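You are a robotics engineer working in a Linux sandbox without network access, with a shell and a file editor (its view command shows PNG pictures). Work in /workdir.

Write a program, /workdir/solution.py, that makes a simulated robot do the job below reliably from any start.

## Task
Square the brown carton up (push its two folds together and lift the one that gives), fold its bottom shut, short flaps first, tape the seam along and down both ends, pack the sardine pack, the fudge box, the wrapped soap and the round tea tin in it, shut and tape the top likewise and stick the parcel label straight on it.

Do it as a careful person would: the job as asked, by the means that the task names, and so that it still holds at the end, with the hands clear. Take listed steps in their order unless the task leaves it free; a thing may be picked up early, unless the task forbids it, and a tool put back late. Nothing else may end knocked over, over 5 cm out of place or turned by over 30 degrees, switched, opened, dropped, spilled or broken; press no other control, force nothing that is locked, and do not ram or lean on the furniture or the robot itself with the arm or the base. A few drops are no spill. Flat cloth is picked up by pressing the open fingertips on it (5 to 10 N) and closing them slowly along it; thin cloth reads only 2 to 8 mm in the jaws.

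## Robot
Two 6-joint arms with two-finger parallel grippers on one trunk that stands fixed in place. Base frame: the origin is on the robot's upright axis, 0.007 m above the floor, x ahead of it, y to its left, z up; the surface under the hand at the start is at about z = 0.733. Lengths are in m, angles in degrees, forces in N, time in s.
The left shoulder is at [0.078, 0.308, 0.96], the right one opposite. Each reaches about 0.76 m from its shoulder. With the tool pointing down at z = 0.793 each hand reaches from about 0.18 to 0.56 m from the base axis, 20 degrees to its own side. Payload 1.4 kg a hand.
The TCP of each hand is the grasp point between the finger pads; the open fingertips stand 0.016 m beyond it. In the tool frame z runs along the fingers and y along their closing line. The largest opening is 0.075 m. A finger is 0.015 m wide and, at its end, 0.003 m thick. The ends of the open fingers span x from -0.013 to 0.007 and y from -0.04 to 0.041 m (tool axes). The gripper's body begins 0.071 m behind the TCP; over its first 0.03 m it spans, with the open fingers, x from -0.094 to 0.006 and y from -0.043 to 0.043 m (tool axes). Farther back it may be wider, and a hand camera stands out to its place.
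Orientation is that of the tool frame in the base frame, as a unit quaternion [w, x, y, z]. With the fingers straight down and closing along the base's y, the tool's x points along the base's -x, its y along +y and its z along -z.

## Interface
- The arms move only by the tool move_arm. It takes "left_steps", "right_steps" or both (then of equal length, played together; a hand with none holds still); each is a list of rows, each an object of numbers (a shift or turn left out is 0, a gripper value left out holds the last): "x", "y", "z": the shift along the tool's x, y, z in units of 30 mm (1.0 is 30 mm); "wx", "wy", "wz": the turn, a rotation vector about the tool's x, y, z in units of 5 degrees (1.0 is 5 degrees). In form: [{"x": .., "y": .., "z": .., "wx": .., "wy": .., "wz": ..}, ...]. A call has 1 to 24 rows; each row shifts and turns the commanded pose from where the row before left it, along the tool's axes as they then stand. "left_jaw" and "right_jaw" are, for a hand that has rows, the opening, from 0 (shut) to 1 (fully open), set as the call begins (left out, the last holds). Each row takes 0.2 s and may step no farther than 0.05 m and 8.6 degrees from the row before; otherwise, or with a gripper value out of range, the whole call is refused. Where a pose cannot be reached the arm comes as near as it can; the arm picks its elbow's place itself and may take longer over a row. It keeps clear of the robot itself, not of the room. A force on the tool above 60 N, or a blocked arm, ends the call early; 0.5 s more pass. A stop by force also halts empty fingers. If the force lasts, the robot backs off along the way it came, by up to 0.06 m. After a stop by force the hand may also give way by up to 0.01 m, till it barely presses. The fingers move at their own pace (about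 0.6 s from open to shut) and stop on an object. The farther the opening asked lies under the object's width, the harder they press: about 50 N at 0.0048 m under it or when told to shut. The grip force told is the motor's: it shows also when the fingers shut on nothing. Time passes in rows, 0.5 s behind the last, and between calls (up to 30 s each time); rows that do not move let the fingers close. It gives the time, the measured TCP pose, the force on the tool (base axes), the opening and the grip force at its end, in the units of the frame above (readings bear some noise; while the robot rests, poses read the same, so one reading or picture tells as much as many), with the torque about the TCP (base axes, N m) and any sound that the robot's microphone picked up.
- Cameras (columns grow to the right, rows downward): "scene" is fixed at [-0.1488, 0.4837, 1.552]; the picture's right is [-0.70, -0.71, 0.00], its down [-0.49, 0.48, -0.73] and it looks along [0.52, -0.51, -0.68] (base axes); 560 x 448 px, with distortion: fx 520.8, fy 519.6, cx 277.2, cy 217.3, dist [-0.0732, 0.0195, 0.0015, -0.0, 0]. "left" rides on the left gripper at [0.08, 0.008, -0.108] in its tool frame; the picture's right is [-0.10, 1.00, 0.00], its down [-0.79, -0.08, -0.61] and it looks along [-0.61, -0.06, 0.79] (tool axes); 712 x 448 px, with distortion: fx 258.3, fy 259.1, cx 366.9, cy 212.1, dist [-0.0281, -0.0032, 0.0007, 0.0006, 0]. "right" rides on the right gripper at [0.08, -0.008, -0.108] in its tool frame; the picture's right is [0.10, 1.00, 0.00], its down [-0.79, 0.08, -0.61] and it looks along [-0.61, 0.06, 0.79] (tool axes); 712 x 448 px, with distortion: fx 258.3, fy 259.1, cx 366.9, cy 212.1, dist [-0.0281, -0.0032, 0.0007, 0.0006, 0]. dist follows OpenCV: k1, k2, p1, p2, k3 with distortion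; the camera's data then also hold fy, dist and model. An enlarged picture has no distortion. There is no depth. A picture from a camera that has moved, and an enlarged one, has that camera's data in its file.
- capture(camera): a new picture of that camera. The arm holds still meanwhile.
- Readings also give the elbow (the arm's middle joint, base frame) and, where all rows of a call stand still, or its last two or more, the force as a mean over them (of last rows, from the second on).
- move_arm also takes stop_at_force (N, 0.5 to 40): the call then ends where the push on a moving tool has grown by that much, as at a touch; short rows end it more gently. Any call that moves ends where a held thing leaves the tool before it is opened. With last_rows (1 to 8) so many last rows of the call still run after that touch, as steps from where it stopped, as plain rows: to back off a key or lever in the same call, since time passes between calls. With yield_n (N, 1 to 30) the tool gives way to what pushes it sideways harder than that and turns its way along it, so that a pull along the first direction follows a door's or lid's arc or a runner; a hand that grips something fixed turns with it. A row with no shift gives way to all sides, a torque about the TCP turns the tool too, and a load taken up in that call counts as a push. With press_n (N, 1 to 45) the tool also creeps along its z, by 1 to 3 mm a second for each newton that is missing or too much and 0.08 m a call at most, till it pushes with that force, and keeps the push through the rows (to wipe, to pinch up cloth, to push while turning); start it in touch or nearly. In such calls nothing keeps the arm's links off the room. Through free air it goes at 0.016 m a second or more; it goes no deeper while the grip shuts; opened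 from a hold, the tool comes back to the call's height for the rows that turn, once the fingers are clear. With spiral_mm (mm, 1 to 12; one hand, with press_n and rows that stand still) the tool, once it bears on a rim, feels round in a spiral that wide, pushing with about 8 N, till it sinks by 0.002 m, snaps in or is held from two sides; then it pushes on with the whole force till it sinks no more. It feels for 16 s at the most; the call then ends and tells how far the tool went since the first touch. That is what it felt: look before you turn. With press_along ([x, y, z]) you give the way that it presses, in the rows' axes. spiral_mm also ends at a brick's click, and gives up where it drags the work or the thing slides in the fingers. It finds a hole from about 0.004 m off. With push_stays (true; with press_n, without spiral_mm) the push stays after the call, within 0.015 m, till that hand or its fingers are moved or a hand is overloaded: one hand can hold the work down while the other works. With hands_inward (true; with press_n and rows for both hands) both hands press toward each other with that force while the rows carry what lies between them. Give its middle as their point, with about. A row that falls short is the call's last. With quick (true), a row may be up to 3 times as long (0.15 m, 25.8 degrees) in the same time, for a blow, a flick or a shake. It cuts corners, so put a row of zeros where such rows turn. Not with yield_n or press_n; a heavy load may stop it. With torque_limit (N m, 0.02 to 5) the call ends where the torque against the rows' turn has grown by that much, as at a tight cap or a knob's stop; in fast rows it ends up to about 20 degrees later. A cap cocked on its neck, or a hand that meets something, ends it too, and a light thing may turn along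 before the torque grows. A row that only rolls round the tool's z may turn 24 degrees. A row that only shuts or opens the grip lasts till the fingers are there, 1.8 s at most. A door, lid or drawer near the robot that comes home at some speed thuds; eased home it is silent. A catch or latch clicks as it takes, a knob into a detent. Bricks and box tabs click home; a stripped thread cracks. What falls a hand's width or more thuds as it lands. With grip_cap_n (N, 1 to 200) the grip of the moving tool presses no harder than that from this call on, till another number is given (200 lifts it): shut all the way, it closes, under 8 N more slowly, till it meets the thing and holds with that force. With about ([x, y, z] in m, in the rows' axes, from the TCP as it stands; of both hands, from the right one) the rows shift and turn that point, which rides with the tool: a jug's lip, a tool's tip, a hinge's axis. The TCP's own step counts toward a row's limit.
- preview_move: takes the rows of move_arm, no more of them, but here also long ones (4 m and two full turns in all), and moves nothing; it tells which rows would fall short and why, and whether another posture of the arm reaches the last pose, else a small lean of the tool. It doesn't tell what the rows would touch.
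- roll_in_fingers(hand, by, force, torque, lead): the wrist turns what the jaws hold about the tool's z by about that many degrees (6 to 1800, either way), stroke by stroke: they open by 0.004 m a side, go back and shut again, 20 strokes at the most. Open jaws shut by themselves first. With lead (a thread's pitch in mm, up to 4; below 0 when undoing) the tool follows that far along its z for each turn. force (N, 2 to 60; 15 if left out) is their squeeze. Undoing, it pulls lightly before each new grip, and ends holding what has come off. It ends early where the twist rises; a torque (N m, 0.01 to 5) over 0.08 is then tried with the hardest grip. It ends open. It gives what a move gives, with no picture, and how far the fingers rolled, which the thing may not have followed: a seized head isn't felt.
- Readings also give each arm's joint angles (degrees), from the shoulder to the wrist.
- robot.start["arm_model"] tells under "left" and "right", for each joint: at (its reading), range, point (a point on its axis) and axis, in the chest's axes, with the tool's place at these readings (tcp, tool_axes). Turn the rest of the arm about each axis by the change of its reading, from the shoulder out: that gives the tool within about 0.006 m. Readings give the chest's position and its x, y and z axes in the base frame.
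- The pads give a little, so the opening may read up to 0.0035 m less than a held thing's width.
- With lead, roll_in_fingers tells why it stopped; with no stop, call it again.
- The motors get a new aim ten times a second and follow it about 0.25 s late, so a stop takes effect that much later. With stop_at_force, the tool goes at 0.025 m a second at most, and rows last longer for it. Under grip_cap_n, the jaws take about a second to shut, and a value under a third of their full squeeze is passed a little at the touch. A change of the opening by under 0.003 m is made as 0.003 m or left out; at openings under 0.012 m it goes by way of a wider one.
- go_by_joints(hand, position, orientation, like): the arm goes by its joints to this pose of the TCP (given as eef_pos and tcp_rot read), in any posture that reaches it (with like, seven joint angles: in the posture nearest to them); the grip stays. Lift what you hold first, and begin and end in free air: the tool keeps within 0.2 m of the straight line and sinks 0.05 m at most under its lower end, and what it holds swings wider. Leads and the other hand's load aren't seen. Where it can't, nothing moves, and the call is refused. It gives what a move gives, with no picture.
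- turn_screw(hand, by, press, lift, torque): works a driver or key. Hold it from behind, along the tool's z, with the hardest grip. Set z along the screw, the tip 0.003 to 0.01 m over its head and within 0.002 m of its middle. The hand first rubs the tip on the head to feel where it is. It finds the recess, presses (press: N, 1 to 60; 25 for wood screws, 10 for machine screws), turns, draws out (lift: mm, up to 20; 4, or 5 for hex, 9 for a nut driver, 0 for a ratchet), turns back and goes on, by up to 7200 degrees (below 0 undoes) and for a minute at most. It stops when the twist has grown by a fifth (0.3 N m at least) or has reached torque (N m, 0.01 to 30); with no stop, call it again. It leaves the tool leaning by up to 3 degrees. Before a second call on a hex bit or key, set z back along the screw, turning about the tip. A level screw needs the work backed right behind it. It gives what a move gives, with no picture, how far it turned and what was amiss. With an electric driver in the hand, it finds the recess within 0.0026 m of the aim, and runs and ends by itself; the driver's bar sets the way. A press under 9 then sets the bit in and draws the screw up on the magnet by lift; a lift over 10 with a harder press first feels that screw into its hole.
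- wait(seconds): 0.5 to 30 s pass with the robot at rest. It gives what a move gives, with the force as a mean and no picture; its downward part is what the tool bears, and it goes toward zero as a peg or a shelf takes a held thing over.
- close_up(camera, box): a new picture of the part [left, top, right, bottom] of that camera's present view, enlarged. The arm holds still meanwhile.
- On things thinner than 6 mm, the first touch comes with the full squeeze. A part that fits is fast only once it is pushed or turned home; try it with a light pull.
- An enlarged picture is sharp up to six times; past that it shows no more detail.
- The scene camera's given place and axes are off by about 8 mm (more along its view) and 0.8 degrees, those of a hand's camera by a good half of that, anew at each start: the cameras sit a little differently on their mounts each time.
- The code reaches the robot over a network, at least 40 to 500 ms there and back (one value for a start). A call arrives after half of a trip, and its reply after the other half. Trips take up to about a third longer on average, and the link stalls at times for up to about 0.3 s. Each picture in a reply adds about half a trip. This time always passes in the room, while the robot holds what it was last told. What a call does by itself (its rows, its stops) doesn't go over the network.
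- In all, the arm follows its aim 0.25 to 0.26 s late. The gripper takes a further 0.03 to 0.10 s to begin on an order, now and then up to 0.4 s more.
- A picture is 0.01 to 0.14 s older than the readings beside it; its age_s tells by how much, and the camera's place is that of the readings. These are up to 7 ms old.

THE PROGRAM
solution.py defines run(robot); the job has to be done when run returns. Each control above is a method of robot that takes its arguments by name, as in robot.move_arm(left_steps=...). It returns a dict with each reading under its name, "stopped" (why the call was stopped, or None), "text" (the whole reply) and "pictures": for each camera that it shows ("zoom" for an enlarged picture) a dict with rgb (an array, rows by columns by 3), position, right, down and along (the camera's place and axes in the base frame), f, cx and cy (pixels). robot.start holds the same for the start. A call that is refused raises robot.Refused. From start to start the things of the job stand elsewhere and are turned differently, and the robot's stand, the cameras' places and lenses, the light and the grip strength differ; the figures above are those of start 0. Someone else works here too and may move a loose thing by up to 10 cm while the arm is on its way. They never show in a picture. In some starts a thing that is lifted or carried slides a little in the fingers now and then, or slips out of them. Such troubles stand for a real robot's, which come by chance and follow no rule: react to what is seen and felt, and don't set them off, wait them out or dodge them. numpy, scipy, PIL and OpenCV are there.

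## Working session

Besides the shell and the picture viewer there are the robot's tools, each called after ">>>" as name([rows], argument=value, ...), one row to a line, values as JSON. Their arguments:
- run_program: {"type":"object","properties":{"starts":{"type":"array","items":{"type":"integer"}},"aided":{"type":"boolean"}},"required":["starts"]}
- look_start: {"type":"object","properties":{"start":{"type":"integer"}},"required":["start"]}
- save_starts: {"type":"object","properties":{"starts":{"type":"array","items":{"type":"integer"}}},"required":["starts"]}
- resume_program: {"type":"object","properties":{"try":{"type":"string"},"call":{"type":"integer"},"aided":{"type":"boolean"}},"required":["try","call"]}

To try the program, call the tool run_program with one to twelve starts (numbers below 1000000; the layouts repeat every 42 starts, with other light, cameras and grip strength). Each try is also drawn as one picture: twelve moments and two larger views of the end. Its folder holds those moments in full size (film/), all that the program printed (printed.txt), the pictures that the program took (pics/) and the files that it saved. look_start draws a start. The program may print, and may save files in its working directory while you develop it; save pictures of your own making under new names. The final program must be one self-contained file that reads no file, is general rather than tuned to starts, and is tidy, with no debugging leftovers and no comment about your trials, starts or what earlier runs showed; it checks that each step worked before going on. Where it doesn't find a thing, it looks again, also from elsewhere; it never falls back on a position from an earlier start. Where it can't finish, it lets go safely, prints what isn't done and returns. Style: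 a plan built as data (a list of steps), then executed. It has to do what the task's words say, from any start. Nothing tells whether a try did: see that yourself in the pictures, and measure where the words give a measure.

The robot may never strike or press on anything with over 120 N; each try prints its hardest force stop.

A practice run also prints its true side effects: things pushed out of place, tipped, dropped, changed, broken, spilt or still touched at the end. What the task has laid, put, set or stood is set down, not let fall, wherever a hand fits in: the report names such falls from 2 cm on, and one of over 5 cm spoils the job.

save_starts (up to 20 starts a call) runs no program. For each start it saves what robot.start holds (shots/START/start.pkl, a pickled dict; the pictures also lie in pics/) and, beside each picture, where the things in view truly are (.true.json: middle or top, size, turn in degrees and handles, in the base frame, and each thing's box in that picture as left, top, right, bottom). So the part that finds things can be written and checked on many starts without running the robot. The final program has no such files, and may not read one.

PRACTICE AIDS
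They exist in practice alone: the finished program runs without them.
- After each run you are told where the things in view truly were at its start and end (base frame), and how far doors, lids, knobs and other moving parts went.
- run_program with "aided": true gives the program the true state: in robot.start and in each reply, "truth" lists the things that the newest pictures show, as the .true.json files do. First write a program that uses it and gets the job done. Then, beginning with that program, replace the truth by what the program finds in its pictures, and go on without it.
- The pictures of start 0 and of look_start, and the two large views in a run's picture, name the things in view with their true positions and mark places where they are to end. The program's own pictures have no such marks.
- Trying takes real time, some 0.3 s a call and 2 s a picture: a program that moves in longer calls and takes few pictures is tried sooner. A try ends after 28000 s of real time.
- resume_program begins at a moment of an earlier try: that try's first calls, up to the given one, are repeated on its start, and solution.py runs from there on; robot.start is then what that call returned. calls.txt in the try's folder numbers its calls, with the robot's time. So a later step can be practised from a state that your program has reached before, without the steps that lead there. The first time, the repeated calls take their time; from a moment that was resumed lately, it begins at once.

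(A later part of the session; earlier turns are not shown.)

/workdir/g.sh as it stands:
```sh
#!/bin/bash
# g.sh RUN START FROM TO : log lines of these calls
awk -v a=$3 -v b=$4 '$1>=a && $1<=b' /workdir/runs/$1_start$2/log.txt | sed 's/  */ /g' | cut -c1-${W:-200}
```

```bash
cd /workdir; cat p/former.py
```

```text
from mover import *

# ---------------------------------------------------------------- forming the carton

# The corners of the shut fingers' tip, and the ways in which the fingers' edges run from them.
TIP_CORNERS, FINGER_EDGES = grid((0.0075, -0.0075), (-0.003, 0.003), [0]), grid((0, -1), (-0.29, 0.29), [-1])
PINCH, LOOSE, ASTRIDE, CARTON_WEIGHT = 0.05, 0.018, 0.046, 1.4

# Where a leaning hand's body would come down on the edge of the flap between its fingers.
HEEL = np.array([-0.094, 0, -0.071])

# The corner's angle in the flat carton, when the newly opened one is let go, and from where it springs back to square.
FLAT, SPRUNG, OVERBENT = 2, 60, 135.5

# Where both arms reach all round the flat carton, and how far from there they still do: x, y and the heading of its length.
OPENING_SPOT, OPENING_SLACK = np.array([0.43, -0.24, 80]), np.array([0.07, 0.12, 16])

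# The flat carton's half sizes, and its middle in its level frame.
SLAB, SLAB_MIDDLE = np.array([0.206, 0.1355, 0.004]), pose(-0.085 * X)

# The same for the standing carton, whose best heading depends on the work.
WORK_SPOT, FOLDING, TAPING = np.array([0.41, -0.2]), 116, 128


def sheared(carton, corner, share=0.5):
    """The carton with another corner angle; it stays in place this share of the way from its front wall to its back wall."""
    other = bent(carton, {"corner": corner})
    shift = carton_plates(carton)["back"].pose[:3, 3] - carton_plates(other)["back"].pose[:3, 3]
    return other._replace(pose=pose(share * shift) @ other.pose)


def tipped(carton):
    """The lying carton, with its bottom end raised."""
    edge = apply(carton.pose, [0, -(WIDTH + CARD) / 2, HEIGHT / 2 + FLAP])
    return carton._replace(pose=pose(edge, rot(carton.pose[:3, 0], 25)) @ pose(-edge) @ carton.pose)


def astride(corner):
    """The opening of jaws astride a fold with this angle."""
    return ASTRIDE * np.interp(corner, (55, 90, 105), (0.62, 1, 1.2))


def overhung(slabs):
    """What it costs that the flat carton, with its middle at these poses, would catch under the robot's trunk as it opens."""
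    rim = grid(np.linspace(-1, 1, 21), (-1, 1), [0], [0]) * [*SLAB, 0]
    near = distance(carry(slabs, rim) * [1, 1, 0] + TRUNK[0].pose[:3, 3], TRUNK[0]).min(-1)
    return np.maximum(0, 0.03 - near) / 0.008


def slant(turns, outward):
    """By how many degrees the shut fingers' foremost edge leans outward from upright."""
    edges = turns @ FINGER_EDGES.T
    return np.degrees(np.arctan2(outward @ edges, Z @ edges)).min(-1)


def tip_on(point, turns, *normals):
    """Tool poses whose shut fingertips touch, at the point, the faces with these normals."""
    return tip_at(point + sum((np.abs(n @ turns) @ [0.008, 0.003, 0])[..., None] * n for n in normals), turns)


class Former(Mover):
    """Opens the flat carton, stands it up and squares it."""

    def fold_push(self, side, carton, angles, other=None, but=()):
        """The way of a hand's shut tips at its fold, from above the table through these corner angles.

        Only a push on the very crease opens the carton, so the tips are so turned that, stood on the table, their foremost corner is level with it."""
        G = ground(carton.pose, self.table)
        out = SIGN[side] * G[:3, 0]
        creases = [[-0.12, 0, CARD] - rot(Y, a) @ X * (0.17 if a < 80 else 0.145) if side == "right" else [0.12, 0, CARD] for a in (FLAT, *angles)]
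        skew, tilt, roll = grid(range(-70, 71, 10), range(20, 57, 4), range(0, 360, 15)).T
        turns = rot(Z, heading(-out) + skew) @ rot(Y, 180 - tilt) @ rot(Z, roll)
        ends = TIP_CORNERS @ np.swapaxes(turns, 1, 2)
        behind, heights = (v - v.min(1, keepdims=True) for v in (ends @ out, ends[..., 2]))
        miss = np.where(behind < 0.001, np.abs(heights - creases[0][2]), 0).max(1)
        prefer = (miss / 0.001) ** 2 + (skew / 60) ** 2 + ((tilt - 38) / 20) ** 2 + np.maximum(0, 1 - slant(turns, out) / 8) ** 2
        n, along = grid(np.flatnonzero(prefer < 2.5), (0, -0.018, 0.018, -0.033, 0.033)).T
        turns, ends, behind, prefer = (v[n.astype(int)] for v in (turns, ends, behind, prefer))
        poses = [tip_at(apply(G, crease + along[:, None] * Y) - ends[np.arange(len(n)), behind.argmin(1)], turns) for crease in creases[1:]]
        poses = [pose(0.02 * out + 0.04 * Z) @ poses[0], pose(0.008 * out) @ poses[0]] + poses
        stages = [Stage(P, 0, self.solids("carton", *but), moved(pose(-0.012 * out), shape("carton", bent(carton, {"corner": a}))), other=other)
                  for P, a in zip(poses, [angles[0], angles[0], *angles])]
        Q = self.arms[side].inverse(poses[2])[0]
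        stages.append(Stage(pose(0.02 * Z) @ self.arms[side].forward(Q + self.give(side, Q, -30 * out)), 0, ()))
        return self.choose(side, stages, prefer + (along / 0.04) ** 2)

    def fold_pushes(self, carton, angles, but=()):
        left = self.fold_push("left", carton, angles, None, but)
        return [left, self.fold_push("right", carton, angles, self.arms["left"].inverse(left.poses[2])[0], but)]

    def straddle(self, carton, angles, other=None, but=()):
        """The way of the right hand onto the raised fold and through these corner angles, with a fingertip on each wall beside it."""
        G, stages = ground(carton.pose, self.table), []
        apart = ANY_TURN[:, :, 1] * np.sign(ANY_TURN[:, 2, 1:2])
        inward, up = (ASTRIDE * apart @ G[:3, ::2]).T
        upper = np.outer(inward, X) + 0.008 * np.abs(ANY_TURN[:, :, 0] @ G[:3, :3]) * [-1, 0, 1]
        for a in angles:
            plates = carton_plates(bent(carton, {"corner": a}))
            top = apply(inv(G), corners([plates["back"]]))
            poses = tip_at(apply(G, [top[:, 0].min(), 0, top[:, 2].max()] + upper) - astride(a) / 2 * apart, ANY_TURN)
            stages.append(Stage(poses, astride(a), self.solids("carton", *but), moved(G @ pose([0.008, 0, -0.004]) @ inv(G), plates.values()), other=other))
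        stages.insert(0, stages[0]._replace(poses=pose(0.025 * Z - 0.035 * G[:3, 0]) @ stages[0].poses, opening=ASTRIDE))
        return self.choose("right", stages, (np.maximum(0, 0.032 - upper[:, 0]) / 0.008) ** 2 + (np.maximum(0, 0.028 - up) / 0.008) ** 2)

    def feel_table(self, choices):
        """Ease the tips onto the table under their second poses. Gives their poses, raised or lowered so that those just touch it."""
        goals = {c.side: tip_on(np.r_[apply(c.poses[1], TIP)[:2], self.table], c.poses[1][:3, :3], Z) for c in choices}
        self.creep({side: pose(0.012 * Z) @ goal for side, goal in goals.items()}, tries=1, speed=0.07)
        self.move(goals, GENTLY, push={side: -4 * Z for side in goals})
        log("   table felt", [(mm(self.lag(side)), self.effort(side).round()) for side in goals])  #D
        if min(self.lag(side)[2] for side in goals) < -0.009:
            raise Failed("a fingertip met something above the table")
        return {c.side: pose((self.point(c.side)[2] + 0.001 - apply(c.poses[1], TIP)[2]) * Z) @ c.poses for c in choices}

    def opening_cost(self, carton):
        """How hard the flat carton is to open and take where it lies, were the goods out of the way."""
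        left, right = self.fold_pushes(carton, (FLAT, 25, 60, 88), GOODS)
        holding = self.straddle(carton, (25, 60, 100), but=GOODS)
        standing = self.stand_plan(bent(carton, {"corner": 94}), self.arms["right"].inverse(holding.poses[-1])[0], but=GOODS, most=10)[1]
        return max(overhung(ground(carton.pose, 0) @ SLAB_MIDDLE), *(choice.cost for choice in (left, right, holding, standing)))

    def opening_spot(self, carton):
        """Where to open the flat carton: about the usual spot, unless other things leave no room there."""
        spots = OPENING_SPOT + grid(np.arange(-0.15, 0.1, 0.01), np.arange(-0.28, 0.15, 0.02), range(-32, 25, 4))
        places, unusual = pose(spots * [1, 1, 0] + self.table * Z, rot(Z, spots[:, 2])), np.linalg.norm((spots - OPENING_SPOT) / OPENING_SLACK, axis=1)
        cramped = self.crowding(places, [Solid(pose(0.01 * Z), SLAB)], self.solids("carton", *GOODS), 0.008, 0.06) + overhung(places)
        if cramped[unusual < 1.3].min() < 2:
            return OPENING_SPOT
        within = inv(ground(carton.pose, self.table) @ SLAB_MIDDLE) @ carton.pose
        return cheapest_of(0.5 * cramped + unusual, lambda n: (self.opening_cost(carton._replace(pose=places[n] @ within)), spots[n]), 50)[1]

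    def nudge_plan(self, carton, spot, trouble, blocked):
        """The push on an edge that brings the flat carton nearest to a spot where it is easily opened, if any does; but not along the blocked ways."""
        G = ground(carton.pose, self.table) @ SLAB_MIDDLE
        edge, along, aside, length = grid((0, 90, 180, 270), np.linspace(-0.88, 0.88, 7), (-11, 0, 11), (0.03, 0.06, 0.095)).T
        normals = rot(Z, edge) @ X
        points, ways = (normals + along[:, None] * np.cross(Z, normals)) * SLAB * [1, 1, 0], -rot(Z, edge + aside) @ X
        lever = np.cross(points, ways)[:, 2]
        twist = np.c_[ways, np.outer(lever / 0.12 ** 2, Z)] * (length / (1 + (lever / 0.12) ** 2))[:, None]
        places = [G @ nudge(share * twist) for share in (0, 0.25, 0.5, 0.75, 1)]
        fixed, hands = self.solids("carton", *GOODS), [Solid(pose([0.245 * s, 0, 0.045]), (0.03, 0.02, 0.02)) for s in (1, -1)]

        def badness(P):
            yaw = np.degrees(np.arctan2(P[:, 1, 0], P[:, 0, 0]))
            return (((np.c_[P[:, :2, 3], yaw] - spot) / OPENING_SLACK) ** 2).sum(1) + self.crowding(P, hands, fixed, 0.03, 9) / 5 + overhung(P)

        def squeeze(P):
            return self.crowding(P, [Solid(pose(0.01 * Z), SLAB)], self.solids("carton"), 0.015, 0.06)

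        loss = badness(places[-1]) - badness(G[None]) + np.maximum(0, np.max([squeeze(P) for P in places[2::2]], 0) - 0.7 * squeeze(G[None])) + 3 * length
        loss += sum(99 * (ways @ G[:3, :3].T @ way > 0.7) for way in blocked)

        def plan(n):
            out, choices = G[:3, :3] @ normals[n], []
            poses = [tip_on(apply(P[n], points[n] + 0.002 * Z), ANY_TURN, out, Z) for P in places]
            poses = [pose(0.014 * out + 0.045 * Z) @ poses[0], pose(0.012 * out) @ poses[0]] + poses
            for side in SIDES:
                J = self.arms[side].jacobian(self.arms[side].inverse(poses[4])[0], TIP)
                sinking = (J[:, 2] * (-out @ J) / STIFFNESS).sum(1) / (J[:, 2] ** 2 / STIFFNESS).sum(1)
                prefer = np.maximum(0, sinking) ** 2 + np.minimum(0, slant(ANY_TURN, out) / 25) ** 2 + 2 + 2 * ANY_TURN[:, 2, 2]
                choices.append(self.choose(side, [Stage(P, 0, self.solids("carton")) for P in poses], prefer))
            choice = cheapest(choices)
            after = carton._replace(pose=places[-1][n] @ inv(G) @ carton.pose)
            return (choice.cost + min(self.opening_cost(after), 6)) / 3 if choice.cost < FAIR else 99, (choice, out, after)

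        cost, made = cheapest_of(loss, plan, 60)
        log("   nudge", badness(G[None]), cost, made[0].side, made[0].cost, mm(made[2].pose[:2, 3]), heading(made[2].pose[:3, 0]))  #D
        return made if cost < min(trouble, 6) / 3 + 0.5 * (trouble > FAIR) else None

    def lay_handy(self, attempt):
        """Push the flat carton by its edges to where both hands can get at it, and move the goods that are in the way."""
        if not lying(self.carton):
            return
        standing = resting(bent(self.carton, {"corner": 90})._replace(pose=self.carton.pose @ turn(X, 90)), self.table)
        places, cost = self.work_spots([standing], but=GOODS)
        work = Solid(places[cost.argmin()] @ standing.pose, (LENGTH / 2 + 0.065, WIDTH / 2 + 0.04, 0.3))
        unhandy = angle(self.carton, "corner") < 14 and self.opening_cost(self.carton) > 2.5
        blocked, spot = [], self.opening_spot(self.carton) if unhandy else OPENING_SPOT
        wanted = Solid(pose(spot * [1, 1, 0] + self.table * Z, rot(Z, spot[2])), SLAB + [0, 0.02, 0.3])
        self.make_room(work, Solid(ground(self.carton.pose, self.table) @ SLAB_MIDDLE, (0.3, 0.1, 0.3)), *[wanted] * int(unhandy))
        log("   opening spot", spot, unhandy)  #D
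        for pushes in range(9 * unhandy):
            trouble = self.opening_cost(self.watch())
            log("   opening cost", trouble)  #D
            plan = pushes < 8 and trouble > 1.7 + 0.15 * pushes and self.nudge_plan(self.carton, spot, trouble, blocked)
            if not plan:
                break
            choice, out, after = plan
            self.make_way(choice)
            self.come_to([choice])
            way = pose(0.001 * Z) @ self.feel_table([choice])[choice.side]
            self.move({choice.side: pose(0.008 * Z) @ way[1]}, 0.05)
            for goal in way[1:]:
                self.creep({choice.side: goal}, 0.002, 2, 5, {choice.side: [out, np.cross(Z, out)]}, speed=0.05)
                log("     push", mm(self.point(choice.side)[2] - self.table), mm(self.lag(choice.side)), self.effort(choice.side).round())  #D
                if np.linalg.norm(self.effort(choice.side)) > 9 or np.linalg.norm(self.lag(choice.side)) > 0.023:
                    blocked.append(-out)
                    break
            else:
                blocked = []
            self.move({choice.side: pose(0.01 * out + 0.05 * Z) @ self.hand(choice.side)})
            self.things["carton"] = after
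            self.step_back(choice.side)
        G, hand = ground(self.carton.pose, self.table), np.vstack(hand_parts(0))
        low = carry(inv(G) @ self.fold_push("left", self.carton, (FLAT, 88), but=GOODS).poses[1], hand)
        low = low[low[:, 2] - hand[:, 3] < 0.06]
        if self.fold_push("left", self.carton, (FLAT, 88)).cost > 2:
            self.make_room(Solid(G @ pose((low.min(0) + low.max(0)) / 2), np.ptp(low, axis=0) / 2 + [0.04, 0.04, 0.3]), work)

    def push_folds(self, goals, span, force, corner, speed=0.07, rest=0, **options):
        """Move the hands on, while the right one pushes along its wall and the left one holds against that."""
        along = force * (math.cos(math.radians(corner)) * span - math.sin(math.radians(corner)) * Z)
        self.move(goals, speed, rest, push={"left": -max(along @ span, 0) * span - min(2, 0.4 * force) * Z, "right": along}, **options)
        self.things["carton"] = bent(self.carton, {"corner": corner})

    def leave_fold(self, span):
        """Draw the left tip out from under its fold."""
        self.move({"left": pose([0.012 * span + 0.001 * Z, 0.028 * span + 0.006 * Z, 0.028 * span + 0.05 * Z]) @ self.hand("left")}, 0.05)

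    def seat_tips(self, choices):
        """Stand the right tip on the table, and push the carton up to it with the left one. Gives the hands' ways from there, and the way between them."""
        ways = self.feel_table(choices)
        span = unit((self.point("left") - self.point("right")) * [1, 1, 0])
        ways["right"] = pose((self.point("right") - apply(ways["right"][2], TIP)) * [1, 1, 0]) @ ways["right"]
        self.move({"right": ways["right"][2]}, GENTLY, 2, push={"right": -3 * Z})
        stop = ((apply(ways["right"][2], TIP) - apply(choices[1].poses[2], TIP)) @ span - 0.006) * span
        self.move({"left": pose(0.012 * Z) @ ways["left"][1]}, 0.06)
        self.creep({"left": pose(0.0015 * Z) @ ways["left"][1]}, 0.0015, speed=0.04)
        self.creep({"left": pose(stop + 0.001 * Z) @ ways["left"][2]}, 0.002, 3, 3, {"left": np.cross(Z, span)}, speed=GENTLY)
        ways["left"] = pose((self.point("left") - apply(ways["left"][2], TIP)) * [1, 1, 0]) @ ways["left"]
        self.move({"left": ways["left"][2]}, GENTLY, 2, push={"left": -3 * Z - 2 * span})
        return ways, span

    def break_open(self, carton, attempt):
        """Push the carton's folds together, lift the right one till the creases yield, and let it sink back as far as it will."""
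        angles = (FLAT, 12, 25, 40, 60, 75, 88, 100)
        choices = self.fold_pushes(carton, angles)
        log("   folds", why(*choices))  #D
        self.come_to(choices, most=2 * FAIR)
        self.check_still(carton, 0.006)
        ways, span = self.seat_tips(choices)

        def goals(n):
            return {side: way[n] for side, way in ways.items()}

        most = 17 + 3 * (attempt % 4)
        forces = np.interp(angles, (FLAT, 12, 25, 40, 75, 90), (0.7 * most, most, 0.5 * most + 8, 0.5 * most + 3.5, 5, 1.5))
        self.push_folds(goals(2), span, 0.3 * most, 20, GENTLY, 3)
        for n, force in enumerate(forces, 2):
            corner = angles[n - 2]
            self.push_folds(goals(n), span, force, max(0.82 * corner, corner - 5), 0.07 if n > 2 else GENTLY, 3 * (n == 2))
            apart = np.linalg.norm(self.point("left") - self.point("right")) + 0.0007 * np.linalg.norm(self.effort("right")) - 0.008
            peek("truth", (n, force, mm(apart), [(mm(apply(inv(ground(carton.pose, self.table)), self.point(k))), self.effort(k).round()) for k in SIDES]))  #D
            if apart > 0.406 if corner > 35 else apart < abs(0.24 + 0.17 * np.exp(1j * math.radians(corner))) - 0.014:
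                break
        else:
            self.wait(8)
        self.push_folds(goals(n), span, 1.5, corner, rest=2)
        away = pose([0.03 * Z - 0.02 * span, 0.09 * Z - 0.03 * span]) @ ways["right"][2]
        self.move({"right": np.r_[pose(-0.02 * Z) @ ways["right"][n:3:-1], away]}, 0.07)
        self.leave_fold(span)
        self.step_back("right")
        if angle(self.watch(*[bent(carton, {"corner": a}) for a in (25, 42, 4)]), "corner") < 14:
            raise Failed("the carton did not open")

    def raise_walls(self, carton):
        """Lift the fold that has given till the walls stand upright, if the hands can get at it. The right hand stays on it, and holds the carton down."""
        corner = angle(carton, "corner")
        angles = [corner] + [a for a in (40, 58, 75, 90) if a > corner + 5] + [103, 95]
        left = self.fold_push("left", carton, (corner, 95))
        right = self.straddle(carton, angles, self.arms["left"].inverse(left.poses[2])[0])
        log("   astride", why(left, right))  #D
        if max(left.cost, right.cost) > 2 * FAIR:
            return False
        self.come_to([left, right], (0, ASTRIDE))
        self.check_still(carton, 0.008)
        span, anchor = ground(carton.pose, 0)[:3, 0], pose(0.001 * Z) @ self.feel_table([left])["left"][2]
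        self.creep({"left": anchor, "right": right.poses[1]}, 0.004, 2, 3, {"left": [X, Y]}, speed=0.04)
        for corner, goal in zip(angles, right.poses[1:]):
            self.push_folds({"left": anchor, "right": goal}, span, 2.5 + 1.5 * (corner == 95), min(corner, 85), jaws={"right": astride(corner)})
            self.shoot("scene") if corner > 70 else None  #D
            peek("truth", (corner, [(mm(self.lag(k)), self.effort(k).round()) for k in SIDES])) if corner > 70 else None  #D
            if corner > 100:
                self.wait(5)
        self.leave_fold(span)
        self.step_back("left")
        if not 70 < angle(self.watch(*[bent(self.carton, {"corner": a}) for a in (94, 60, 30)], free=["left"]), "corner") < 115:
            raise Failed("the walls did not stay upright")
        return True

    def pinch_for(self, side, hinge, cartons, others=(), alone=False, slip_out=False):
        """The best way for a hand to pinch a flap and take the carton through these states.

        Alone, it must hold the carton over its middle, or that swings down. It may leave by slipping out backwards, with the jaws just loose."""
        lean, flip, off, skew = grid(range(-70, 71, 10), (0, 180), np.linspace(-1, 1, 7), (0, -12, -24) if alone else [0]).T
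        plates = [carton_plates(carton) for carton in cartons]
        flaps = [P.pop(hinge) for P in plates]
        at, turns = np.outer(off * (flaps[0].half[0] - (0.02 if slip_out else 0.035)), X) + (FLAP / 2 - 0.018) * Z, rot(Y, 180 + lean) @ rot(Z, flip)
        entry, held, out = pose(at, rot(X, skew) @ turns), pose(at, turns), pose(0.055 * Z - 0.015 * turns[:, :, 2])
        solids, rests = self.solids("carton"), [list(P.values()) for P in plates]
        stages = [Stage(flaps[0].pose @ out @ entry, PINCH, solids + rests[0] + flaps[:1]), Stage(flaps[0].pose @ entry, PINCH, solids, rests[0])]
        stages += [Stage(flap.pose @ held, CARD, solids, rest) for flap, rest in zip(flaps[1:], rests[1:])]
        leaving = (held @ pose(-0.075 * Z), LOOSE) if slip_out else (out @ held, PINCH)
        stages.append(Stage(flaps[-1].pose @ leaving[0], leaving[1], solids + rests[-1] + flaps[-1:] * slip_out))
        stages[:len(others)] = [stage._replace(other=q) for stage, q in zip(stages, others)]
        lever = at[:, 0] - apply(inv(flaps[-1].pose), sheared(cartons[-1], 90).pose[:3, 3])[0]
        sunk = np.maximum(0, FLAP / 2 + 0.008 - carry(entry, HEEL[None])[:, 0, 2])
        return self.choose(side, stages, 0.5 * off ** 2 + (lean / 80) ** 2 + (skew / 30) ** 2 + alone * (lever / 0.07) ** 4 + (sunk / 0.009) ** 2)

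    def work_spots(self, cartons, yaw=FOLDING, step=0.02, yaws=None, but=()):
        """Moves for the standing carton in these states, and what each costs for lack of room and of reach. The first leaves it in place."""
        B = sheared(cartons[0], 90).pose
        steps = np.r_[[[*(B[:2, 3] - WORK_SPOT), heading(B[:3, 0])]], grid(*[np.arange(-4, 5) * step] * 2, yaws or yaw + np.arange(-3, 4) * 200 * step)]
        places = pose(np.c_[WORK_SPOT + steps[:, :2], np.zeros(len(steps))], rot(Z, wrap(steps[:, 2] - steps[0, 2], 180))) @ pose(-B[:3, 3] * [1, 1, 0])
        unhandy = ((steps[:, :2] / 0.045) ** 2).sum(1) + np.minimum((wrap(steps[:, 2] - yaw, 180) / 6) ** 2, 4)
        return places, np.max([self.crowding(places, shape("carton", c), self.solids("carton", *but), 0.045, 0.03) for c in cartons], 0) + unhandy * min(1, 0.02 / step) ** 2

    def pinch(self, carton, choices):
        self.come_to(choices, (PINCH, PINCH))
        self.check_still(carton)
        self.creep({c.side: c.poses[1] for c in choices}, 0.004, 2, 5)
        for c in choices:
            if not 0.0012 < self.grip(c.side, 0) < 0.0065:
                raise Failed("the jaws missed the flap")

    def take_through(self, cartons, choices, numbers):
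        """Take the pinched carton through those of its states."""
        for n in numbers:
            self.things["carton"], landing = cartons[n], n == len(cartons) - 1
            for c in choices:
                middle = apply(inv(c.poses[n + 1]), sheared(cartons[n], 90).pose[:3, 3]) if len(choices) == 1 else TIP
                self.load[c.side] = Load(weight=0 if landing else CARTON_WEIGHT / len(choices), middle=middle)
            self.move({c.side: c.poses[n + 1] for c in choices}, 0.035 if landing else 0.1)
            self.shoot("scene")  #D
            peek("truth", (mm(cartons[n].pose[:3, 3] - self.table * Z), cartons[n].form[0], [(mm(self.opening(c.side)), mm(self.lag(c.side))) for c in choices]))  #D
            if min(self.opening(c.side) for c in choices) < 0.001:
                raise Failed("the flap slipped out of the jaws")

    def let_go(self, choices):
        for c in choices:
            self.grip(c.side, PINCH)
        self.move({c.side: c.poses[-1] for c in choices})
        self.step_back(*[c.side for c in choices])

    def stand_plan(self, carton, holder=None, attempt=0, but=(), most=60):
        """How a hand can take the open carton by a bottom flap and stand it where there is room: its states, and the hand's way.

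        If the right arm holds it at first, with the joints given, that falls to the left hand."""
        corner = angle(carton, "corner")
        first, slack = (tipped(carton), min(corner, SPRUNG)) if lying(carton) else (resting(carton, self.table + 0.03), corner)
        standing = resting(carton._replace(pose=carton.pose @ turn(X, 90 * lying(carton))), self.table)
        places, cost = self.work_spots([sheared(standing, slack, 1)], FOLDING, 0.04, range(58, 150, 15), but)
        sides, others = (SIDES, ()) if holder is None else (["left"], [holder] * 2)

        def plan(n):
            way = [resting(carton._replace(pose=P), self.table + 0.05) for P in blend(first.pose, places[n] @ standing.pose, np.array([0.3, 0.65, 1]))]
            way = [sheared(c, slack + share * (corner - slack), 1) for c, share in zip([first, *way], (0.45, 0.3, 0.15, 0))]
            cartons = [carton, *way, resting(way[-1], self.table)]
            choice = cheapest(self.pinch_for(side, (wall, "bottom"), cartons, others, True) for side in sides for wall in LONG[:2 - lying(carton)])
            return choice.cost + sum(self.crowding(pose()[None], shape("carton", c), self.solids("carton", *but), 0.02, 1)[0] for c in way[1:3]), (cartons, choice)

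        return cheapest_of(cost + np.random.default_rng(attempt).uniform(0, 0.7, len(cost)), plan, most)[1]

    def stand(self, carton, attempt, held=False):
        """Stand the carton on its top flaps where there is room. If it is held, the right hand lets go once the left one has it."""
        cartons, choice = self.stand_plan(carton, self.joints("right") if held else None, attempt)
        log("   stand", why(choice), mm(cartons[-1].pose[:2, 3]), heading(cartons[-1].pose[:3, 0]))  #D
        if held:
            self.pinch(carton, [choice])
            self.ease("right")
            self.move({"right": pose(0.04 * Z - 0.04 * carton.pose[:3, 0]) @ self.hand("right")}, jaws={"right": ASTRIDE + 0.012})
        self.make_way(choice, [solid for c in cartons for solid in shape("carton", c)])
        if not held:
            self.pinch(carton, [choice])
        self.take_through(cartons, [choice], range(1, 6))
        self.let_go([choice])
        return self.watch(*[sheared(self.carton, angle(self.carton, "corner") + more, 1) for more in (0, -10, 25)])

    def open_up(self, attempt):
        """Open the flat carton, and stand it up."""
        if lying(self.watch()):
            if angle(self.carton, "corner") < 14:
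                self.break_open(self.carton, attempt)
            held = self.raise_walls(self.carton)
            self.stand(self.carton, attempt, held)

    def shear_to(self, corner, carton, holds):
        """Work the hands, which hold walls of the carton in this state, till it shows that corner. Gives the corner that it shows."""
        aim, planned = angle(carton, "corner"), carton_plates(carton)
        for left in range(4)[::-1]:
            seen = angle(self.watch(carton, free=()), "corner")
            if abs(seen - corner) < 1 or not left:
                return seen
            aim += np.clip(corner - seen, -6, 6)
            wanted = carton_plates(sheared(carton, aim))
            self.move({side: wanted[wall].pose @ inv(planned[wall].pose) @ hand for side, wall, hand in holds}, GENTLY)

    def square_plan(self, carton, attempt):
        """How both hands can lean the walls over and set the carton down square where there is room: its states, the walls that they hold, and their ways."""
        states = [sheared(carton, a) for a in (90, OVERBENT + 2, 92)]
        places, cost = self.work_spots(states[:2])

        def plan(n):
            cartons = [carton, carton] + [c._replace(pose=places[n] @ c.pose) for c in states + states[:1]]
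            cartons[1:-1], found = [resting(c, self.table + 0.015) for c in cartons[1:-1]], []
            for first in LONG:
                left = self.pinch_for("left", (first, "bottom"), cartons)
                for second in sorted(set(WALLS) - {first}) if left.cost < DOABLE else ["left"]:
                    right = self.pinch_for("right", (second, "bottom"), cartons, self.arms["left"].inverse(left.poses)[0])
                    found.append((left.cost + right.cost + 1.5 * (second in SHORT), (cartons, (first, second), [left, right])))
            return cheapest(found)

        return cheapest_of(cost + np.random.default_rng(attempt).uniform(0, 0.5, len(cost)), plan, 4)[1]

    def square(self, attempt):
        """With a flap in each hand, lean the walls the other way till the creases yield, and set the carton down square."""
        carton = self.watch()
        cost = self.work_spots([carton])[1]
        if abs(angle(carton, "corner") - 90) < 2 and cost[0] < cost.min() + 2:
            return
        cartons, walls, choices = self.square_plan(carton, attempt)
        if max(c.cost for c in choices) > 2 * FAIR:
            carton = self.stand(carton, attempt)
            cartons, walls, choices = self.square_plan(carton, attempt)
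        log("   true", walls, why(*choices), mm(cartons[-1].pose[:2, 3]), heading(cartons[-1].pose[:3, 0]))  #D
        self.pinch(carton, choices)
        self.take_through(cartons, choices, (1, 2, 3))
        self.shear_to(OVERBENT, cartons[3], [(c.side, wall, c.poses[4]) for c, wall in zip(choices, walls)])
        self.wait(30)
        self.take_through(cartons, choices, (4, 5))
        self.shear_to(92, cartons[5], [(c.side, wall, c.poses[6]) for c, wall in zip(choices, walls)])
        self.let_go(choices)
        if abs(angle(self.watch(), "corner") - 90.5) > 3 + 0.7 * attempt:
            raise Failed("the carton did not stay square")
```

```bash
cd /workdir; cat p/rig.py p/handler.py
```

```text
from models import *

# ---------------------------------------------------------------- driving the robot

CAMERAS = SIDES + ("scene",)
OPEN, GENTLY = 0.075, 0.025

# The whole trim holds that of each arm, and then the scene camera's nudge.
ARM_SPREAD = np.repeat([0.009, 0.04, 0.0045, 0.007, 0.0025, 0.007], 3)
TRIM_SPREAD = np.r_[ARM_SPREAD, ARM_SPREAD, 0.008, 0.008, 0.014, [0.014] * 3]
TRIM_OF = {"left": slice(0, 18), "right": slice(18, 36), "scene": slice(36, 42)}

# What a hand carries, in the tool frame: balls that cover it, its weight and where that acts, and the point that it works with;
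# then its name, the thing itself, and the tool's pose in its level frame.
Load = namedtuple("Load", "balls weight middle point name thing grip", defaults=(np.zeros((0, 4)), 0.0, TIP, TIP, None, None, None))
Shot = namedtuple("Shot", "camera picture joints openings")


class Failed(Exception):
    """Something did not go as it should; the step may be tried again."""


def trimmed_eye(shot, trim):
    own = trim[..., TRIM_OF[shot.camera]]
    if shot.camera == "scene":
        return pose(shot.picture["position"], axes(shot.picture["along"], shot.picture["right"])) @ nudge(own)
    arm = Arm(shot.camera, own)
    return arm.forward(shot.joints[shot.camera] + arm.offsets) @ arm.mount


def trim_effect(shot, trim):
    """How each value of the trim nudges the shot's camera."""
    return offset(trimmed_eye(shot, trim), trimmed_eye(shot, trim + 1e-4 * np.eye(len(trim)))).T / 1e-4


class Rig:
    """The robot with true poses in and out: it makes up for joint offsets, friction and softness."""

    def __init__(self, robot):
        self.robot, self.reply, self.sounds, self.wariness = robot, robot.start, "", 0.0
        self.scene = robot.start["pictures"]["scene"]
        self.set_trim(0 * TRIM_SPREAD, np.diag(TRIM_SPREAD ** 2))
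        self.greys = {camera: [] for camera in CAMERAS}
        self.load = {side: Load() for side in SIDES}
        self.friction = {side: FRICTION for side in SIDES}
        self.sent, self.aim, self.drag, self.bias, self.push = {}, {}, {}, {}, {}
        self.restart(*SIDES)

    def set_trim(self, trim, doubt):
        self.trim, self.trim_doubt = trim, doubt
        self.arms = {side: Arm(side, trim[TRIM_OF[side]]) for side in SIDES}

    def restart(self, *sides):
        """Take the measured poses as the commanded ones, as the robot does after a stop."""
        for side in sides:
            self.sent[side], self.aim[side] = self.reading(side), self.joints(side)
            self.drag[side], self.bias[side], self.push[side] = np.zeros(6), np.zeros(6), np.zeros(3)

    def regain(self, side):
        """Command a hand to where it is, since its command isn't known after a row that fell short."""
        here = self.reply
        self.restart(side)
        self.call("go_by_joints", hand=side, position=here[side + "_eef_pos"], orientation=here[side + "_tcp_rot"], like=here[side + "_joint angles"])

    def call(self, control, **arguments):
        try:
            reply = getattr(self.robot, control)(**arguments)
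        except self.robot.Refused as refusal:
            raise Failed(f"{control} was refused: {refusal}") from refusal
        peek("call", self, control, reply)  #D
        if "left_eef_pos" in reply:
            self.reply = reply
        self.sounds += " ".join(line for line in reply["text"].split("\n") if "heard" in line)
        return reply

    def reading(self, side):
        return pose(self.reply[side + "_eef_pos"], Rotation.from_quat(np.roll(self.reply[side + "_tcp_rot"], -1)).as_matrix())

    def joints(self, side):
        return AS_READ[side].inverse(self.reading(side))[0] + self.arms[side].offsets

    def hand(self, side):
        return self.arms[side].forward(self.joints(side))

    def point(self, side):
        """Where the fingertips, or the working point of what they hold, are."""
        return apply(self.hand(side), self.load[side].point)

    def lag(self, side):
        """From the working point to where it should be."""
        return apply(self.arms[side].forward(self.aim[side]), self.load[side].point) - self.point(side)

    def opening(self, side):
        return self.reply[side + "_grip_width"]

    def has_lost(self, side, before):
        """Whether the jaws, which stood at this opening before, may have lost something that they are meant to hold."""
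        meant = 0.0005 < self.opening(side) < 0.015 or self.load[side].name or self.load[side].weight
        return bool(meant) and self.opening(side) < max(0.012, before - 0.002)

    def give(self, side, q, force):
        """How far the joints yield under the hand's load and this push."""
        load = self.load[side]
        torque = np.einsum("...ij,...i", self.arms[side].jacobian(q, load.point), force) + load.weight * self.arms[side].jacobian(q, load.middle)[..., 2, :]
        return torque / STIFFNESS

    def rubbing(self, side, q):
        """How far friction holds the joints back, going the way they last went."""
        return self.drag[side] * self.friction[side] * [1, 1 + 0.8 * max(math.sin(q[1]), -0.3), 1, 1, 1, 1]

    def effort(self, side):
        """The force that the working point exerts, as the joints' yielding shows it."""
        q = self.joints(side)
        strain = AS_READ[side].inverse(self.sent[side])[0] + self.arms[side].offsets - q - self.give(side, q, np.zeros(3)) - self.rubbing(side, q)
        return np.linalg.lstsq(self.arms[side].jacobian(q, self.load[side].point).T / (STIFFNESS * FRICTION)[:, None], strain / FRICTION, rcond=None)[0]

    def leads(self, side, path, forces):
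        """By how much the command must run ahead of each joint vector, against friction and softness."""
        at, drags = self.joints(side), []
        for q in path + 0.2 * (self.give(side, path, forces) - self.give(side, path, self.push[side])):
            moving = 1 - np.exp(-((q - at) / 0.004) ** 2)
            self.drag[side] = self.drag[side] + moving * (np.sign(q - at) - self.drag[side])
            at = at + moving * (q - at)
            drags.append(self.rubbing(side, q))
        return np.array(drags) + self.bias[side] - self.arms[side].offsets + self.give(side, path, forces)

    def learn_friction(self, side):
        """After a move through free air: joints that fell short have more friction than was thought."""
        short = np.clip((self.aim[side] - self.joints(side)) * self.drag[side] ** 3, -0.015, 0.015)
        self.friction[side] = np.clip(self.friction[side] + 0.2 * short, 0.3 * FRICTION, 2.5 * FRICTION)

    def play(self, paths, push=None, jaws=None, **options):
        """Take the arms through joint vectors, one a row, while their pushes change to the given ones."""
        commands = {}
        for side, path in paths.items():
            forces = np.linspace(self.push[side], (push or {}).get(side, np.zeros(3)), len(path) + 1)[1:]
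            wanted = admissible(side, path + self.leads(side, path, forces), max(self.opening(side), (jaws or {}).get(side, 0)))
            commands[side] = np.vstack([AS_READ[side].inverse(self.sent[side])[0], wanted])
            self.aim[side], self.push[side] = path[-1], forces[-1]
        steps = [gap(P[:-1], P[1:]) for side, Q in commands.items() for P in [AS_READ[side].forward(Q)]]
        parts = np.max([np.maximum(far / 0.046, turned / 8) for far, turned in steps], 0).astype(int) + 1
        poses = {side: AS_READ[side].forward(np.concatenate([np.linspace(a, b, n + 1)[1:] for a, b, n in zip(Q, Q[1:], parts)]))
                 for side, Q in commands.items()}
        options.update({side + "_jaw": float(np.clip(width / OPEN, 0, 1)) for side, width in (jaws or {}).items()})
        for first in range(0, parts.sum(), 24):
            for side, P in poses.items():
                P = np.array([self.sent[side], *P[first:first + 24]])
                rows = offset(P[:-1], P[1:]) / np.repeat([0.03, math.radians(5)], 3)
                options[side + "_steps"] = [dict(zip(("x", "y", "z", "wx", "wy", "wz"), row)) for row in rows.tolist()]
            openings, reply = {side: self.opening(side) for side in SIDES}, self.call("move_arm", **options)
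            self.sent.update({side: P[first:first + 24][-1] for side, P in poses.items()})
            log("     strain", {k: (mm(gap(self.sent[k], self.reading(k))[0]), round(gap(self.sent[k], self.reading(k))[1])) for k in poses}, parts.sum()) if max(gap(self.sent[k], self.reading(k))[0] for k in poses) > 0.1 else None  #D
            if any(f"{side} hand): the held thing left" in (reply["stopped"] or "") and not self.has_lost(side, openings[side]) for side in SIDES):
                done = sum(np.linalg.norm(path - self.joints(side), axis=1) for side, path in paths.items()).argmin()
                self.sent = {side: self.reading(side) for side in SIDES}
                return self.play({side: paths.get(side, np.array([self.aim[side]] * len(parts)))[done:] for side in SIDES}, self.push)
            if reply["stopped"]:
                self.restart(*SIDES)
                raise Failed(reply["stopped"])
            if "out of reach" in reply["text"]:
                self.wariness += 0.008
                self.restart(*paths)
                for side in paths:
                    self.regain(side)
                raise Failed("a pose was out of reach")
        for side in paths:
            if np.linalg.norm(self.lag(side)) > 0.055:
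                log("   lag", mm(self.lag(side)), self.effort(side).round())  #D
                raise Failed(f"the {side} hand was held up")

    def move(self, goals, speed=0.12, rest=0, **options):
        """Move hands in straight lines to a pose each, or through equally many."""
        ways = {side: np.array([self.arms[side].forward(self.aim[side]), *np.reshape(goal, (-1, 4, 4))]) for side, goal in goals.items()}
        steps = [gap(P[:-1], P[1:]) for P in ways.values()]
        parts = np.max([np.maximum(far, turned / 250) / (0.2 * speed) for far, turned in steps], 0).astype(int) + 1
        paths = {}
        for side, P in ways.items():
            poses = np.concatenate([blend(A, B, np.linspace(0, 1, n + 1)[1:]) for A, B, n in zip(P, P[1:], parts)] + [P[-1:]] * rest)
            paths[side], margin = self.arms[side].inverse(poses)
            if margin.min() < -8:
                raise Failed(f"the {side} arm cannot go that way")
        self.play(paths, **options)

    def creep(self, goals, within=0.003, tries=3, most=12.0, loose=None, share=1.0, **options):
        """Move, then make up for a share of what the hands lack, but not along the loose ways or beyond a force. True if they got there."""
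        for left in range(tries)[::-1]:
            self.move(goals, **options)
            goals, lacks = {side: self.arms[side].forward(self.aim[side]) for side in goals}, {}
            for side, goal in goals.items():
                ways = np.reshape((loose or {}).get(side, []), (-1, 3))
                goal = pose(-ways.T @ ways @ self.lag(side)) @ goal
                far, turned = gap(goal @ pose(self.load[side].point), self.hand(side) @ pose(self.load[side].point))
                if max(far, 0.0012 * turned) > within:
                    lacks[side] = share * np.clip(self.arms[side].inverse(goal)[0] - self.joints(side), -0.15, 0.15)
            if not lacks:
                return True
            for side, lack in lacks.items() if left else ():
                strain = np.linalg.norm(self.effort(side) - self.push[side]) / most
                kept = np.median([0 * lack, self.bias[side], self.bias[side] + lack], 0)
                self.bias[side] = np.where(lack * self.drag[side] > 0, self.bias[side] + lack, kept) / max(1, strain)
        return False

    def ease(self, *sides, **push):
        """Let hands stay where they are, with no strain left in the arms but the pushes given."""
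        self.bias.update({side: np.zeros(6) for side in sides})
        self.play({side: np.array([self.joints(side)] * 3) for side in sides}, push)

    def lift_off(self, side):
        """Take fingertips off what they press on: backwards, as they may have dug in, and up."""
        self.ease(side)
        self.move({side: pose(np.outer([0.004, 0.03], Z)) @ self.hand(side) @ pose(-0.02 * Z)}, 0.05)

    def grip(self, side, width, force=200):
        """Set the jaws and give the opening that they come to. Opening leaves the cap on their force as it is."""
        cap = {} if width else {"grip_cap_n": force}
        self.play({side: np.array([self.aim[side]] * (4 if force > 50 else 16))}, self.push, {side: width}, **cap)
        return self.opening(side)

    def wait(self, seconds):
        self.call("wait", seconds=seconds)

    def snapshot(self, camera, picture):
        return Shot(camera, picture, {side: self.joints(side) - self.arms[side].offsets for side in SIDES}, {side: self.opening(side) for side in SIDES})

    def shoot(self, camera, around=None):
        """A new picture; the scene camera's is enlarged to the points given."""
        if around is not None and camera == "scene":
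            size = np.array(self.scene["rgb"].shape[1::-1])
            local = apply(inv(trimmed_eye(self.snapshot(camera, self.scene), self.trim)), around)
            pixels = local[:, :2] / local[:, 2:] * self.scene["f"] + [self.scene["cx"], self.scene["cy"]]
            half = size * np.clip((0.5 * np.ptp(pixels, axis=0) + 25) / size, 0.1, 0.5).max()
            middle = np.clip((pixels.min(0) + pixels.max(0)) / 2, half, size - half)
            box = np.r_[middle - half, middle + half].astype(int).tolist()
            return self.snapshot(camera, self.call("close_up", camera=camera, box=box)["pictures"]["zoom"])
        return self.snapshot(camera, self.call("capture", camera=camera)["pictures"][camera])

    def view(self, shot):
        effect, camera = trim_effect(shot, self.trim), shot.camera
        play = np.repeat([0.0004, 0.0004] if camera == "scene" else np.multiply([0.0015, 0.005], 1 + np.linalg.norm(self.push[camera]) / 3), 3)
        lumps = [lump for side in SIDES for lump in self.arms[side].lumps(shot.joints[side] + self.arms[side].offsets, shot.openings[side], side == camera)]
        return View(shot.picture, trimmed_eye(shot, self.trim), np.linalg.cholesky(effect @ self.trim_doubt @ effect.T + np.diag(play ** 2)),
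                    lumps, np.median(self.greys[camera], 0) if self.greys[camera] else None)
from survey import *

# ---------------------------------------------------------------- keeping track of the things, picking and placing

FAIR, DOABLE = 3.0, 9.0
GUN_WEIGHT = 5.0


def ground(T, table):
    """The level frame on the table under a pose, with x along its heading."""
    return pose([*T[:2, 3], table], rot(Z, heading(T[:3, 0])))


def lying(carton):
    return bool(abs(carton.pose[2, 2]) < 0.7)


def resting(carton, table):
    """The carton, let down or raised till it touches the table."""
    return carton._replace(pose=pose((table - corners(shape("carton", carton))[:, 2].min()) * Z) @ carton.pose)


def astray(name, one, other):
    """How far a thing in one state sticks out of where it is in the other."""
    first, second = (shape(name, thing) for thing in (one, other))
    points = np.concatenate([corners([s]) if s.sides == 4 else apply(s.pose, np.r_[np.eye(3), -np.eye(3)] * s.half) for s in first])
    return np.min([distance(points, solid) for solid in second], 0).max()


def cheapest_of(first_costs, plan, most=120):
    """Make plans in the order of their first costs for as long as that may pay. Gives the least sum of costs and its plan."""
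    best = np.inf, None
    for n in np.argsort(first_costs)[:most]:
        if first_costs[n] + 0.5 < best[0]:
            cost, made = plan(n)
            best = cheapest([best, (first_costs[n] + cost, made)])
    return best


class Handler(Surveyor):
    """Keeps track of the things, which may be moved meanwhile, and of what the hands hold."""

    def __init__(self, robot):
        super().__init__(robot)
        self.shut, self.packed = set(), {}

    @property
    def carton(self):
        return self.things["carton"]

    def find_near(self, name, views):
        """The best sighting of a loose thing where it was, or else round about."""
        thing, blockers = self.things[name], self.blockers(name)
        seen = refit(name, views, thing, blockers, form=np.full(len(thing.form), 0.02))
        if seen.score < SURE:
            area = np.repeat(thing.pose[:2, 3], 2) + [-0.16, 0.16, -0.16, 0.16]
            ways = [way._replace(form=thing.form) for way in stances(name, self.table)]
            seen = max(seen, search(name, views, ways, area, blockers, lift=0.003, form=np.full(len(thing.form), 0.02)), key=lambda s: s.score + 0.08 * (s is seen))
        return seen

    def review(self):
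        """Look over the bench, and note which of the loose things have been moved."""
        names = (self.things.keys() & self.home.keys()) - {"carton", "leaflet", *self.packed}
        views = self.look() if names else []
        for name in names:
            seen = self.find_near(name, views)
            if seen.score > SURE and astray(name, seen.thing, self.things[name]) > 0.012:
                peek("seen", self, name, views, seen)  #D
                self.things[name] = seen.thing

    def hold(self, side, name, thing, grip):
        """From now on the thing, given in the tool's frame, rides with the hand."""
        self.things.pop(name, None)
        weight, middle = (GUN_WEIGHT, apply(thing.pose, GUN_MIDDLE)) if name == "tape gun" else (0.8 * (name in GOODS), TIP)
        self.load[side] = Load(balls_round(shape(name, thing), pose()), weight, middle, TIP, name, thing, grip)

    def check_held(self, side):
        """See that the hand still has its thing, and how that sits in the jaws by now."""
        load, hand = self.load[side], self.hand(side)
        if self.opening(side) < 0.012:
            raise Failed(f"the {load.name} slipped out of the jaws")

        def slid(v, frame=hand):
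            return load.thing._replace(pose=frame @ nudge(v) @ load.thing.pose)

        views = self.look(around=corners(shape(load.name, slid(np.zeros(6)))))
        result = fit(views, lambda v: shape(load.name, slid(v)), np.zeros(6), [0.006, 0.002, 0.006, 0.02, 0.15, 0.02], self.blockers(load.name), 0.006)
        peek("fit", load.name, views, result.eyes, shape(load.name, slid(result.values)), result.match)  #D
        log("   held", load.name, result.match, result.count, mm(result.values[:3]), np.degrees(result.values[3:]).round(), peek("held", load.name, slid(result.values)))  #D
        if result.match > 0.4:
            self.hold(side, load.name, slid(result.values, pose()), load.grip @ inv(nudge(result.values)))

    def unload(self, side):
        load = self.load[side]
        if load.name:
            self.things[load.name] = load.thing._replace(pose=self.hand(side) @ load.thing.pose)
        self.load[side] = Load()

    def release(self, side, opening):
        """Let go, and open wider if the thing has turned and is wedged in the jaws."""
        self.unload(side)
        self.ease(side)
        for wider in (0, 0.007, 0.014):
            self.grip(side, opening + wider)
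            log("   released", mm(self.opening(side)), self.reply[side + "_gripper_force"]) if wider or self.reply[side + "_gripper_force"] > 0.8 else None  #D
            if self.reply[side + "_gripper_force"] < 1.5:
                break

    def make_way(self, choice, solids=()):
        """Take the other hand away if it is near where this one is to go, or where these solids will be."""
        other, Q = OTHER[choice.side], self.arms[choice.side].inverse(choice.poses)[0]
        passed = np.vstack([self.arms[choice.side].balls(Q, HAND_ENDS)[0].reshape(-1, 3), *[corners([solid]) for solid in solids]])
        if self.nearness(other, self.joints(other), passed) < 0.2:
            self.lookout(other, choice.poses[-1][:3, 3], 0.5, 0.42, passed)

    def fit_carton(self, views, guess, play):
        """Fit the carton, and try other angles for each flap that doesn't show clearly where it should."""
        options = dict(blockers=self.blockers("carton"), lift=0.002, tilt=1.0)
        seen = refit("carton", views, guess, form=play, **options)
        for n, hinge in enumerate(HINGES[1:], 1):
            if play[n] > 5 and seen.fit.proof[3 + n] < 28 and seen.score > SEEN:
                others = [refit("carton", views, bent(seen.thing, {hinge: a}), shift=0.003, twist=1, form=np.where(np.arange(9) == n, 15, 2),
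                                spans=(20, 8, 4), **options) for a in range(0, 97, 24)]
                seen = max([seen] + others, key=lambda s: s.fit.proof.sum() + 7 * (s is seen))
        return seen

    def watch(self, *guesses, free=SIDES):
        """Look at the carton, and take the best fit from these guesses of its state. The free hands may move to see more."""
        guesses = guesses or [self.carton]
        middle = guesses[0].pose[:3, 3]
        plays = [0.2 if end in self.shut else 4 * 2 ** (up * guesses[0].pose[2, 2]) for end, up in ENDS.items()]
        play = np.r_[1 if self.shut else 8, np.repeat(plays, 4)]
        for attempt in range(3):
            for side in free if attempt else ():
                self.lookout(side, middle, 0.3 + 0.12 * attempt, 0.3 - 0.1 * attempt)
            views = self.look(around=None if attempt else middle + 1.2 * (corners(shape("carton", guesses[0])) - middle))
            found = [self.fit_carton(views, guess, play) for guess in guesses]
            for guess in guesses if max(seen.score for seen in found) < 0.55 else ():
                way = guess._replace(pose=inv(ground(guess.pose, 0)) @ guess.pose)
                yaws = heading(guess.pose[:3, 0]) + np.arange(-80, 81, 10)
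                for place in likely_places(views, shape("carton", way), np.repeat(middle[:2], 2) + [-0.2, 0.2, -0.2, 0.2], yaws, 3):
                    found.append(self.fit_carton(views, way._replace(pose=place @ way.pose), play))
            seen = max(found, key=lambda s: s.score + 0.03 * (s is found[0]))
            peek("seen", self, "carton", views, seen)  #D
            if seen.score > 0.5 - 0.05 * attempt:
                self.things["carton"] = seen.thing
                return seen.thing
        raise Failed("the carton is not as it should be")

    def find_carton(self):
        """Find the carton, on whichever face it has come to rest and however far it is open."""
        stiff = flap_angles(self.carton, SHORT, "bottom").min() > 60
        ways = grid([90], (0, 90, 180, 270)) if stiff else grid((2, 25, 50, 75, 100), (90, 180))
        guesses = [bent(self.carton, {"corner": corner})._replace(pose=ground(self.carton.pose, 0) @ turn(X, roll)) for corner, roll in ways]
        return self.watch(*[resting(guess, self.table) for guess in [self.carton] + guesses])

    def check_still(self, carton, within=0.012):
        """With the hands about to touch it: see that the carton is where it was."""
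        far, turned = gap(self.watch(carton, free=()).pose, carton.pose)
        if far > within or turned > 5:
            raise Failed("the carton was moved")

    def step_back(self, *sides):
        """Take hands to where they see the carton; first one that is far over on the other's side."""
        middle = self.carton.pose[:3, 3]
        for side in sorted(sides or SIDES, key=lambda side: min(-0.1, SIGN[side] * (self.point(side) - middle)[1])):
            self.lookout(side, middle)

    def crowding(self, places, solids, others, room, overhang):
        """What it costs to move solids by each of these poses: for nearness to the others and to the rim of the free table."""
        balls = balls_round(solids, pose())
        centres = carry(places, balls)
        near = np.min([(distance(centres, solid) - balls[:, 3]).min(-1) for solid in others], 0)
        outward = unit(np.roll(self.free, -1, 0) - self.free)[:, ::-1] * [1, -1]
        beyond = (centres[..., :2] @ outward.T - (outward * self.free).sum(1)).max((-1, -2))
        return 6 * np.maximum(0, 1 - near / room) ** 2 + 20 * (near < 0) + 5 * (near < room / 4) + (np.maximum(0, beyond) / overhang) ** 2

    def come_to(self, choices, openings=(0.0, 0.0), most=DOABLE):
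        """Take each hand through free air to the first pose of its choice, and settle it there."""
        for choice in choices:
            if choice.cost > most:
                raise Failed(f"the {choice.side} hand lacks reach or room")
        for choice, opening in zip(choices, openings):
            self.go(choice.side, choice.poses[0], opening)
        self.creep({choice.side: choice.poses[0] for choice in choices}, tries=2)
```

```bash
cd /workdir; W=230 ./g.sh 130 56 90 130
```

```text
93 seen carton 0.82/0.82 318 [402 -98 89] yaw 92 roll 90 pitch 0 c 39 top [-0 -0 2 1] bot [1 0 1 -2] ERR [0 0 2] 0.1 [0 -0 -0 2 1 1 0 1 -3]
93 astride ((l 0.2) (r 0.1))
99 seen carton 0.80/0.80 228 [403 -99 89] yaw 91 roll 90 pitch 0 c 39 top [1 1 1 1] bot [1 -1 1 -2] ERR [0 -1 2] -0.3 [0 1 1 1 1 1 -1 1 -3]
101 table felt (([1 -4 4] [0 -1 -3]))
104 call move_arm stopped in row 1 (right hand): the held thing left the tool; the commanded pose is now the measured one ()
108 (75 (([-0 -0 0] [-0 -1 -1]) ([1 1 2] [0 0 0]))) TRUE [400 -95 87] yaw 91 roll 89 pitch 0 c 74 top [0 0 -0 0] bot [0 0 -0 1]
110 (90 (([-1 -1 0] [-0 -0 -1]) ([0 5 1] [1 2 -2]))) TRUE [401 -96 88] yaw 92 roll 90 pitch 0 c 88 top [0 0 -0 0] bot [0 0 -0 1]
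112 (103 (([-1 -1 0] [-0 -0 -1]) ([1 4 -0] [0 2 -2]))) TRUE [402 -97 88] yaw 92 roll 90 pitch 1 c 102 top [0 0 -0 0] bot [0 0 -0 1]
115 (95 (([-0 -1 0] [-0 -1 -2]) ([0 4 1] [-0 0 -1]))) TRUE [401 -96 87] yaw 92 roll 89 pitch 0 c 94 top [0 0 -0 0] bot [0 0 -0 1]
120 seen carton 0.33/0.33 261 [380 18 90] yaw 96 roll 90 pitch 0 c 32 top [1 1 2 1] bot [-1 1 2 -1] ERR [-6 55 -18] 1.2 [-1 1 1 2 1 -1 1 2 -2]
124 seen carton 0.27/0.27 331 [465 -119 89] yaw 6 roll 91 pitch 1 c 52 top [2 1 0 1] bot [0 -3 3 -2] ERR [79 -82 -20] -89.4 [19 2 1 0 1 0 -3 3 -3]
128 seen carton 0.39/0.39 316 [391 -46 90] yaw 93 roll 91 pitch 0 c 32 top [1 4 1 2] bot [-3 0 2 -3] ERR [6 -9 -19] -2.7 [-2 1 4 1 2 -3 0 2 -4]
128 FAILED open_up the carton is not as it should be (open_up:384 raise_walls:287 watch:148)
```

```bash
cd /workdir; for d in runs/12[4-9]_* runs/130_*; do f=$d/log.txt; [ -f $f ] || continue; echo -n "$(basename $d) "; grep -A1 -m1 " (95," $f | tr '\n' ' ' | sed 's/array//g; s/, / /g; s/top \[[^]]*\]//g; s/bot \[[^]]*\]//g' | cut -c1-260; echo; done | grep "(95" | tail -50
```

```text
(no output)
```

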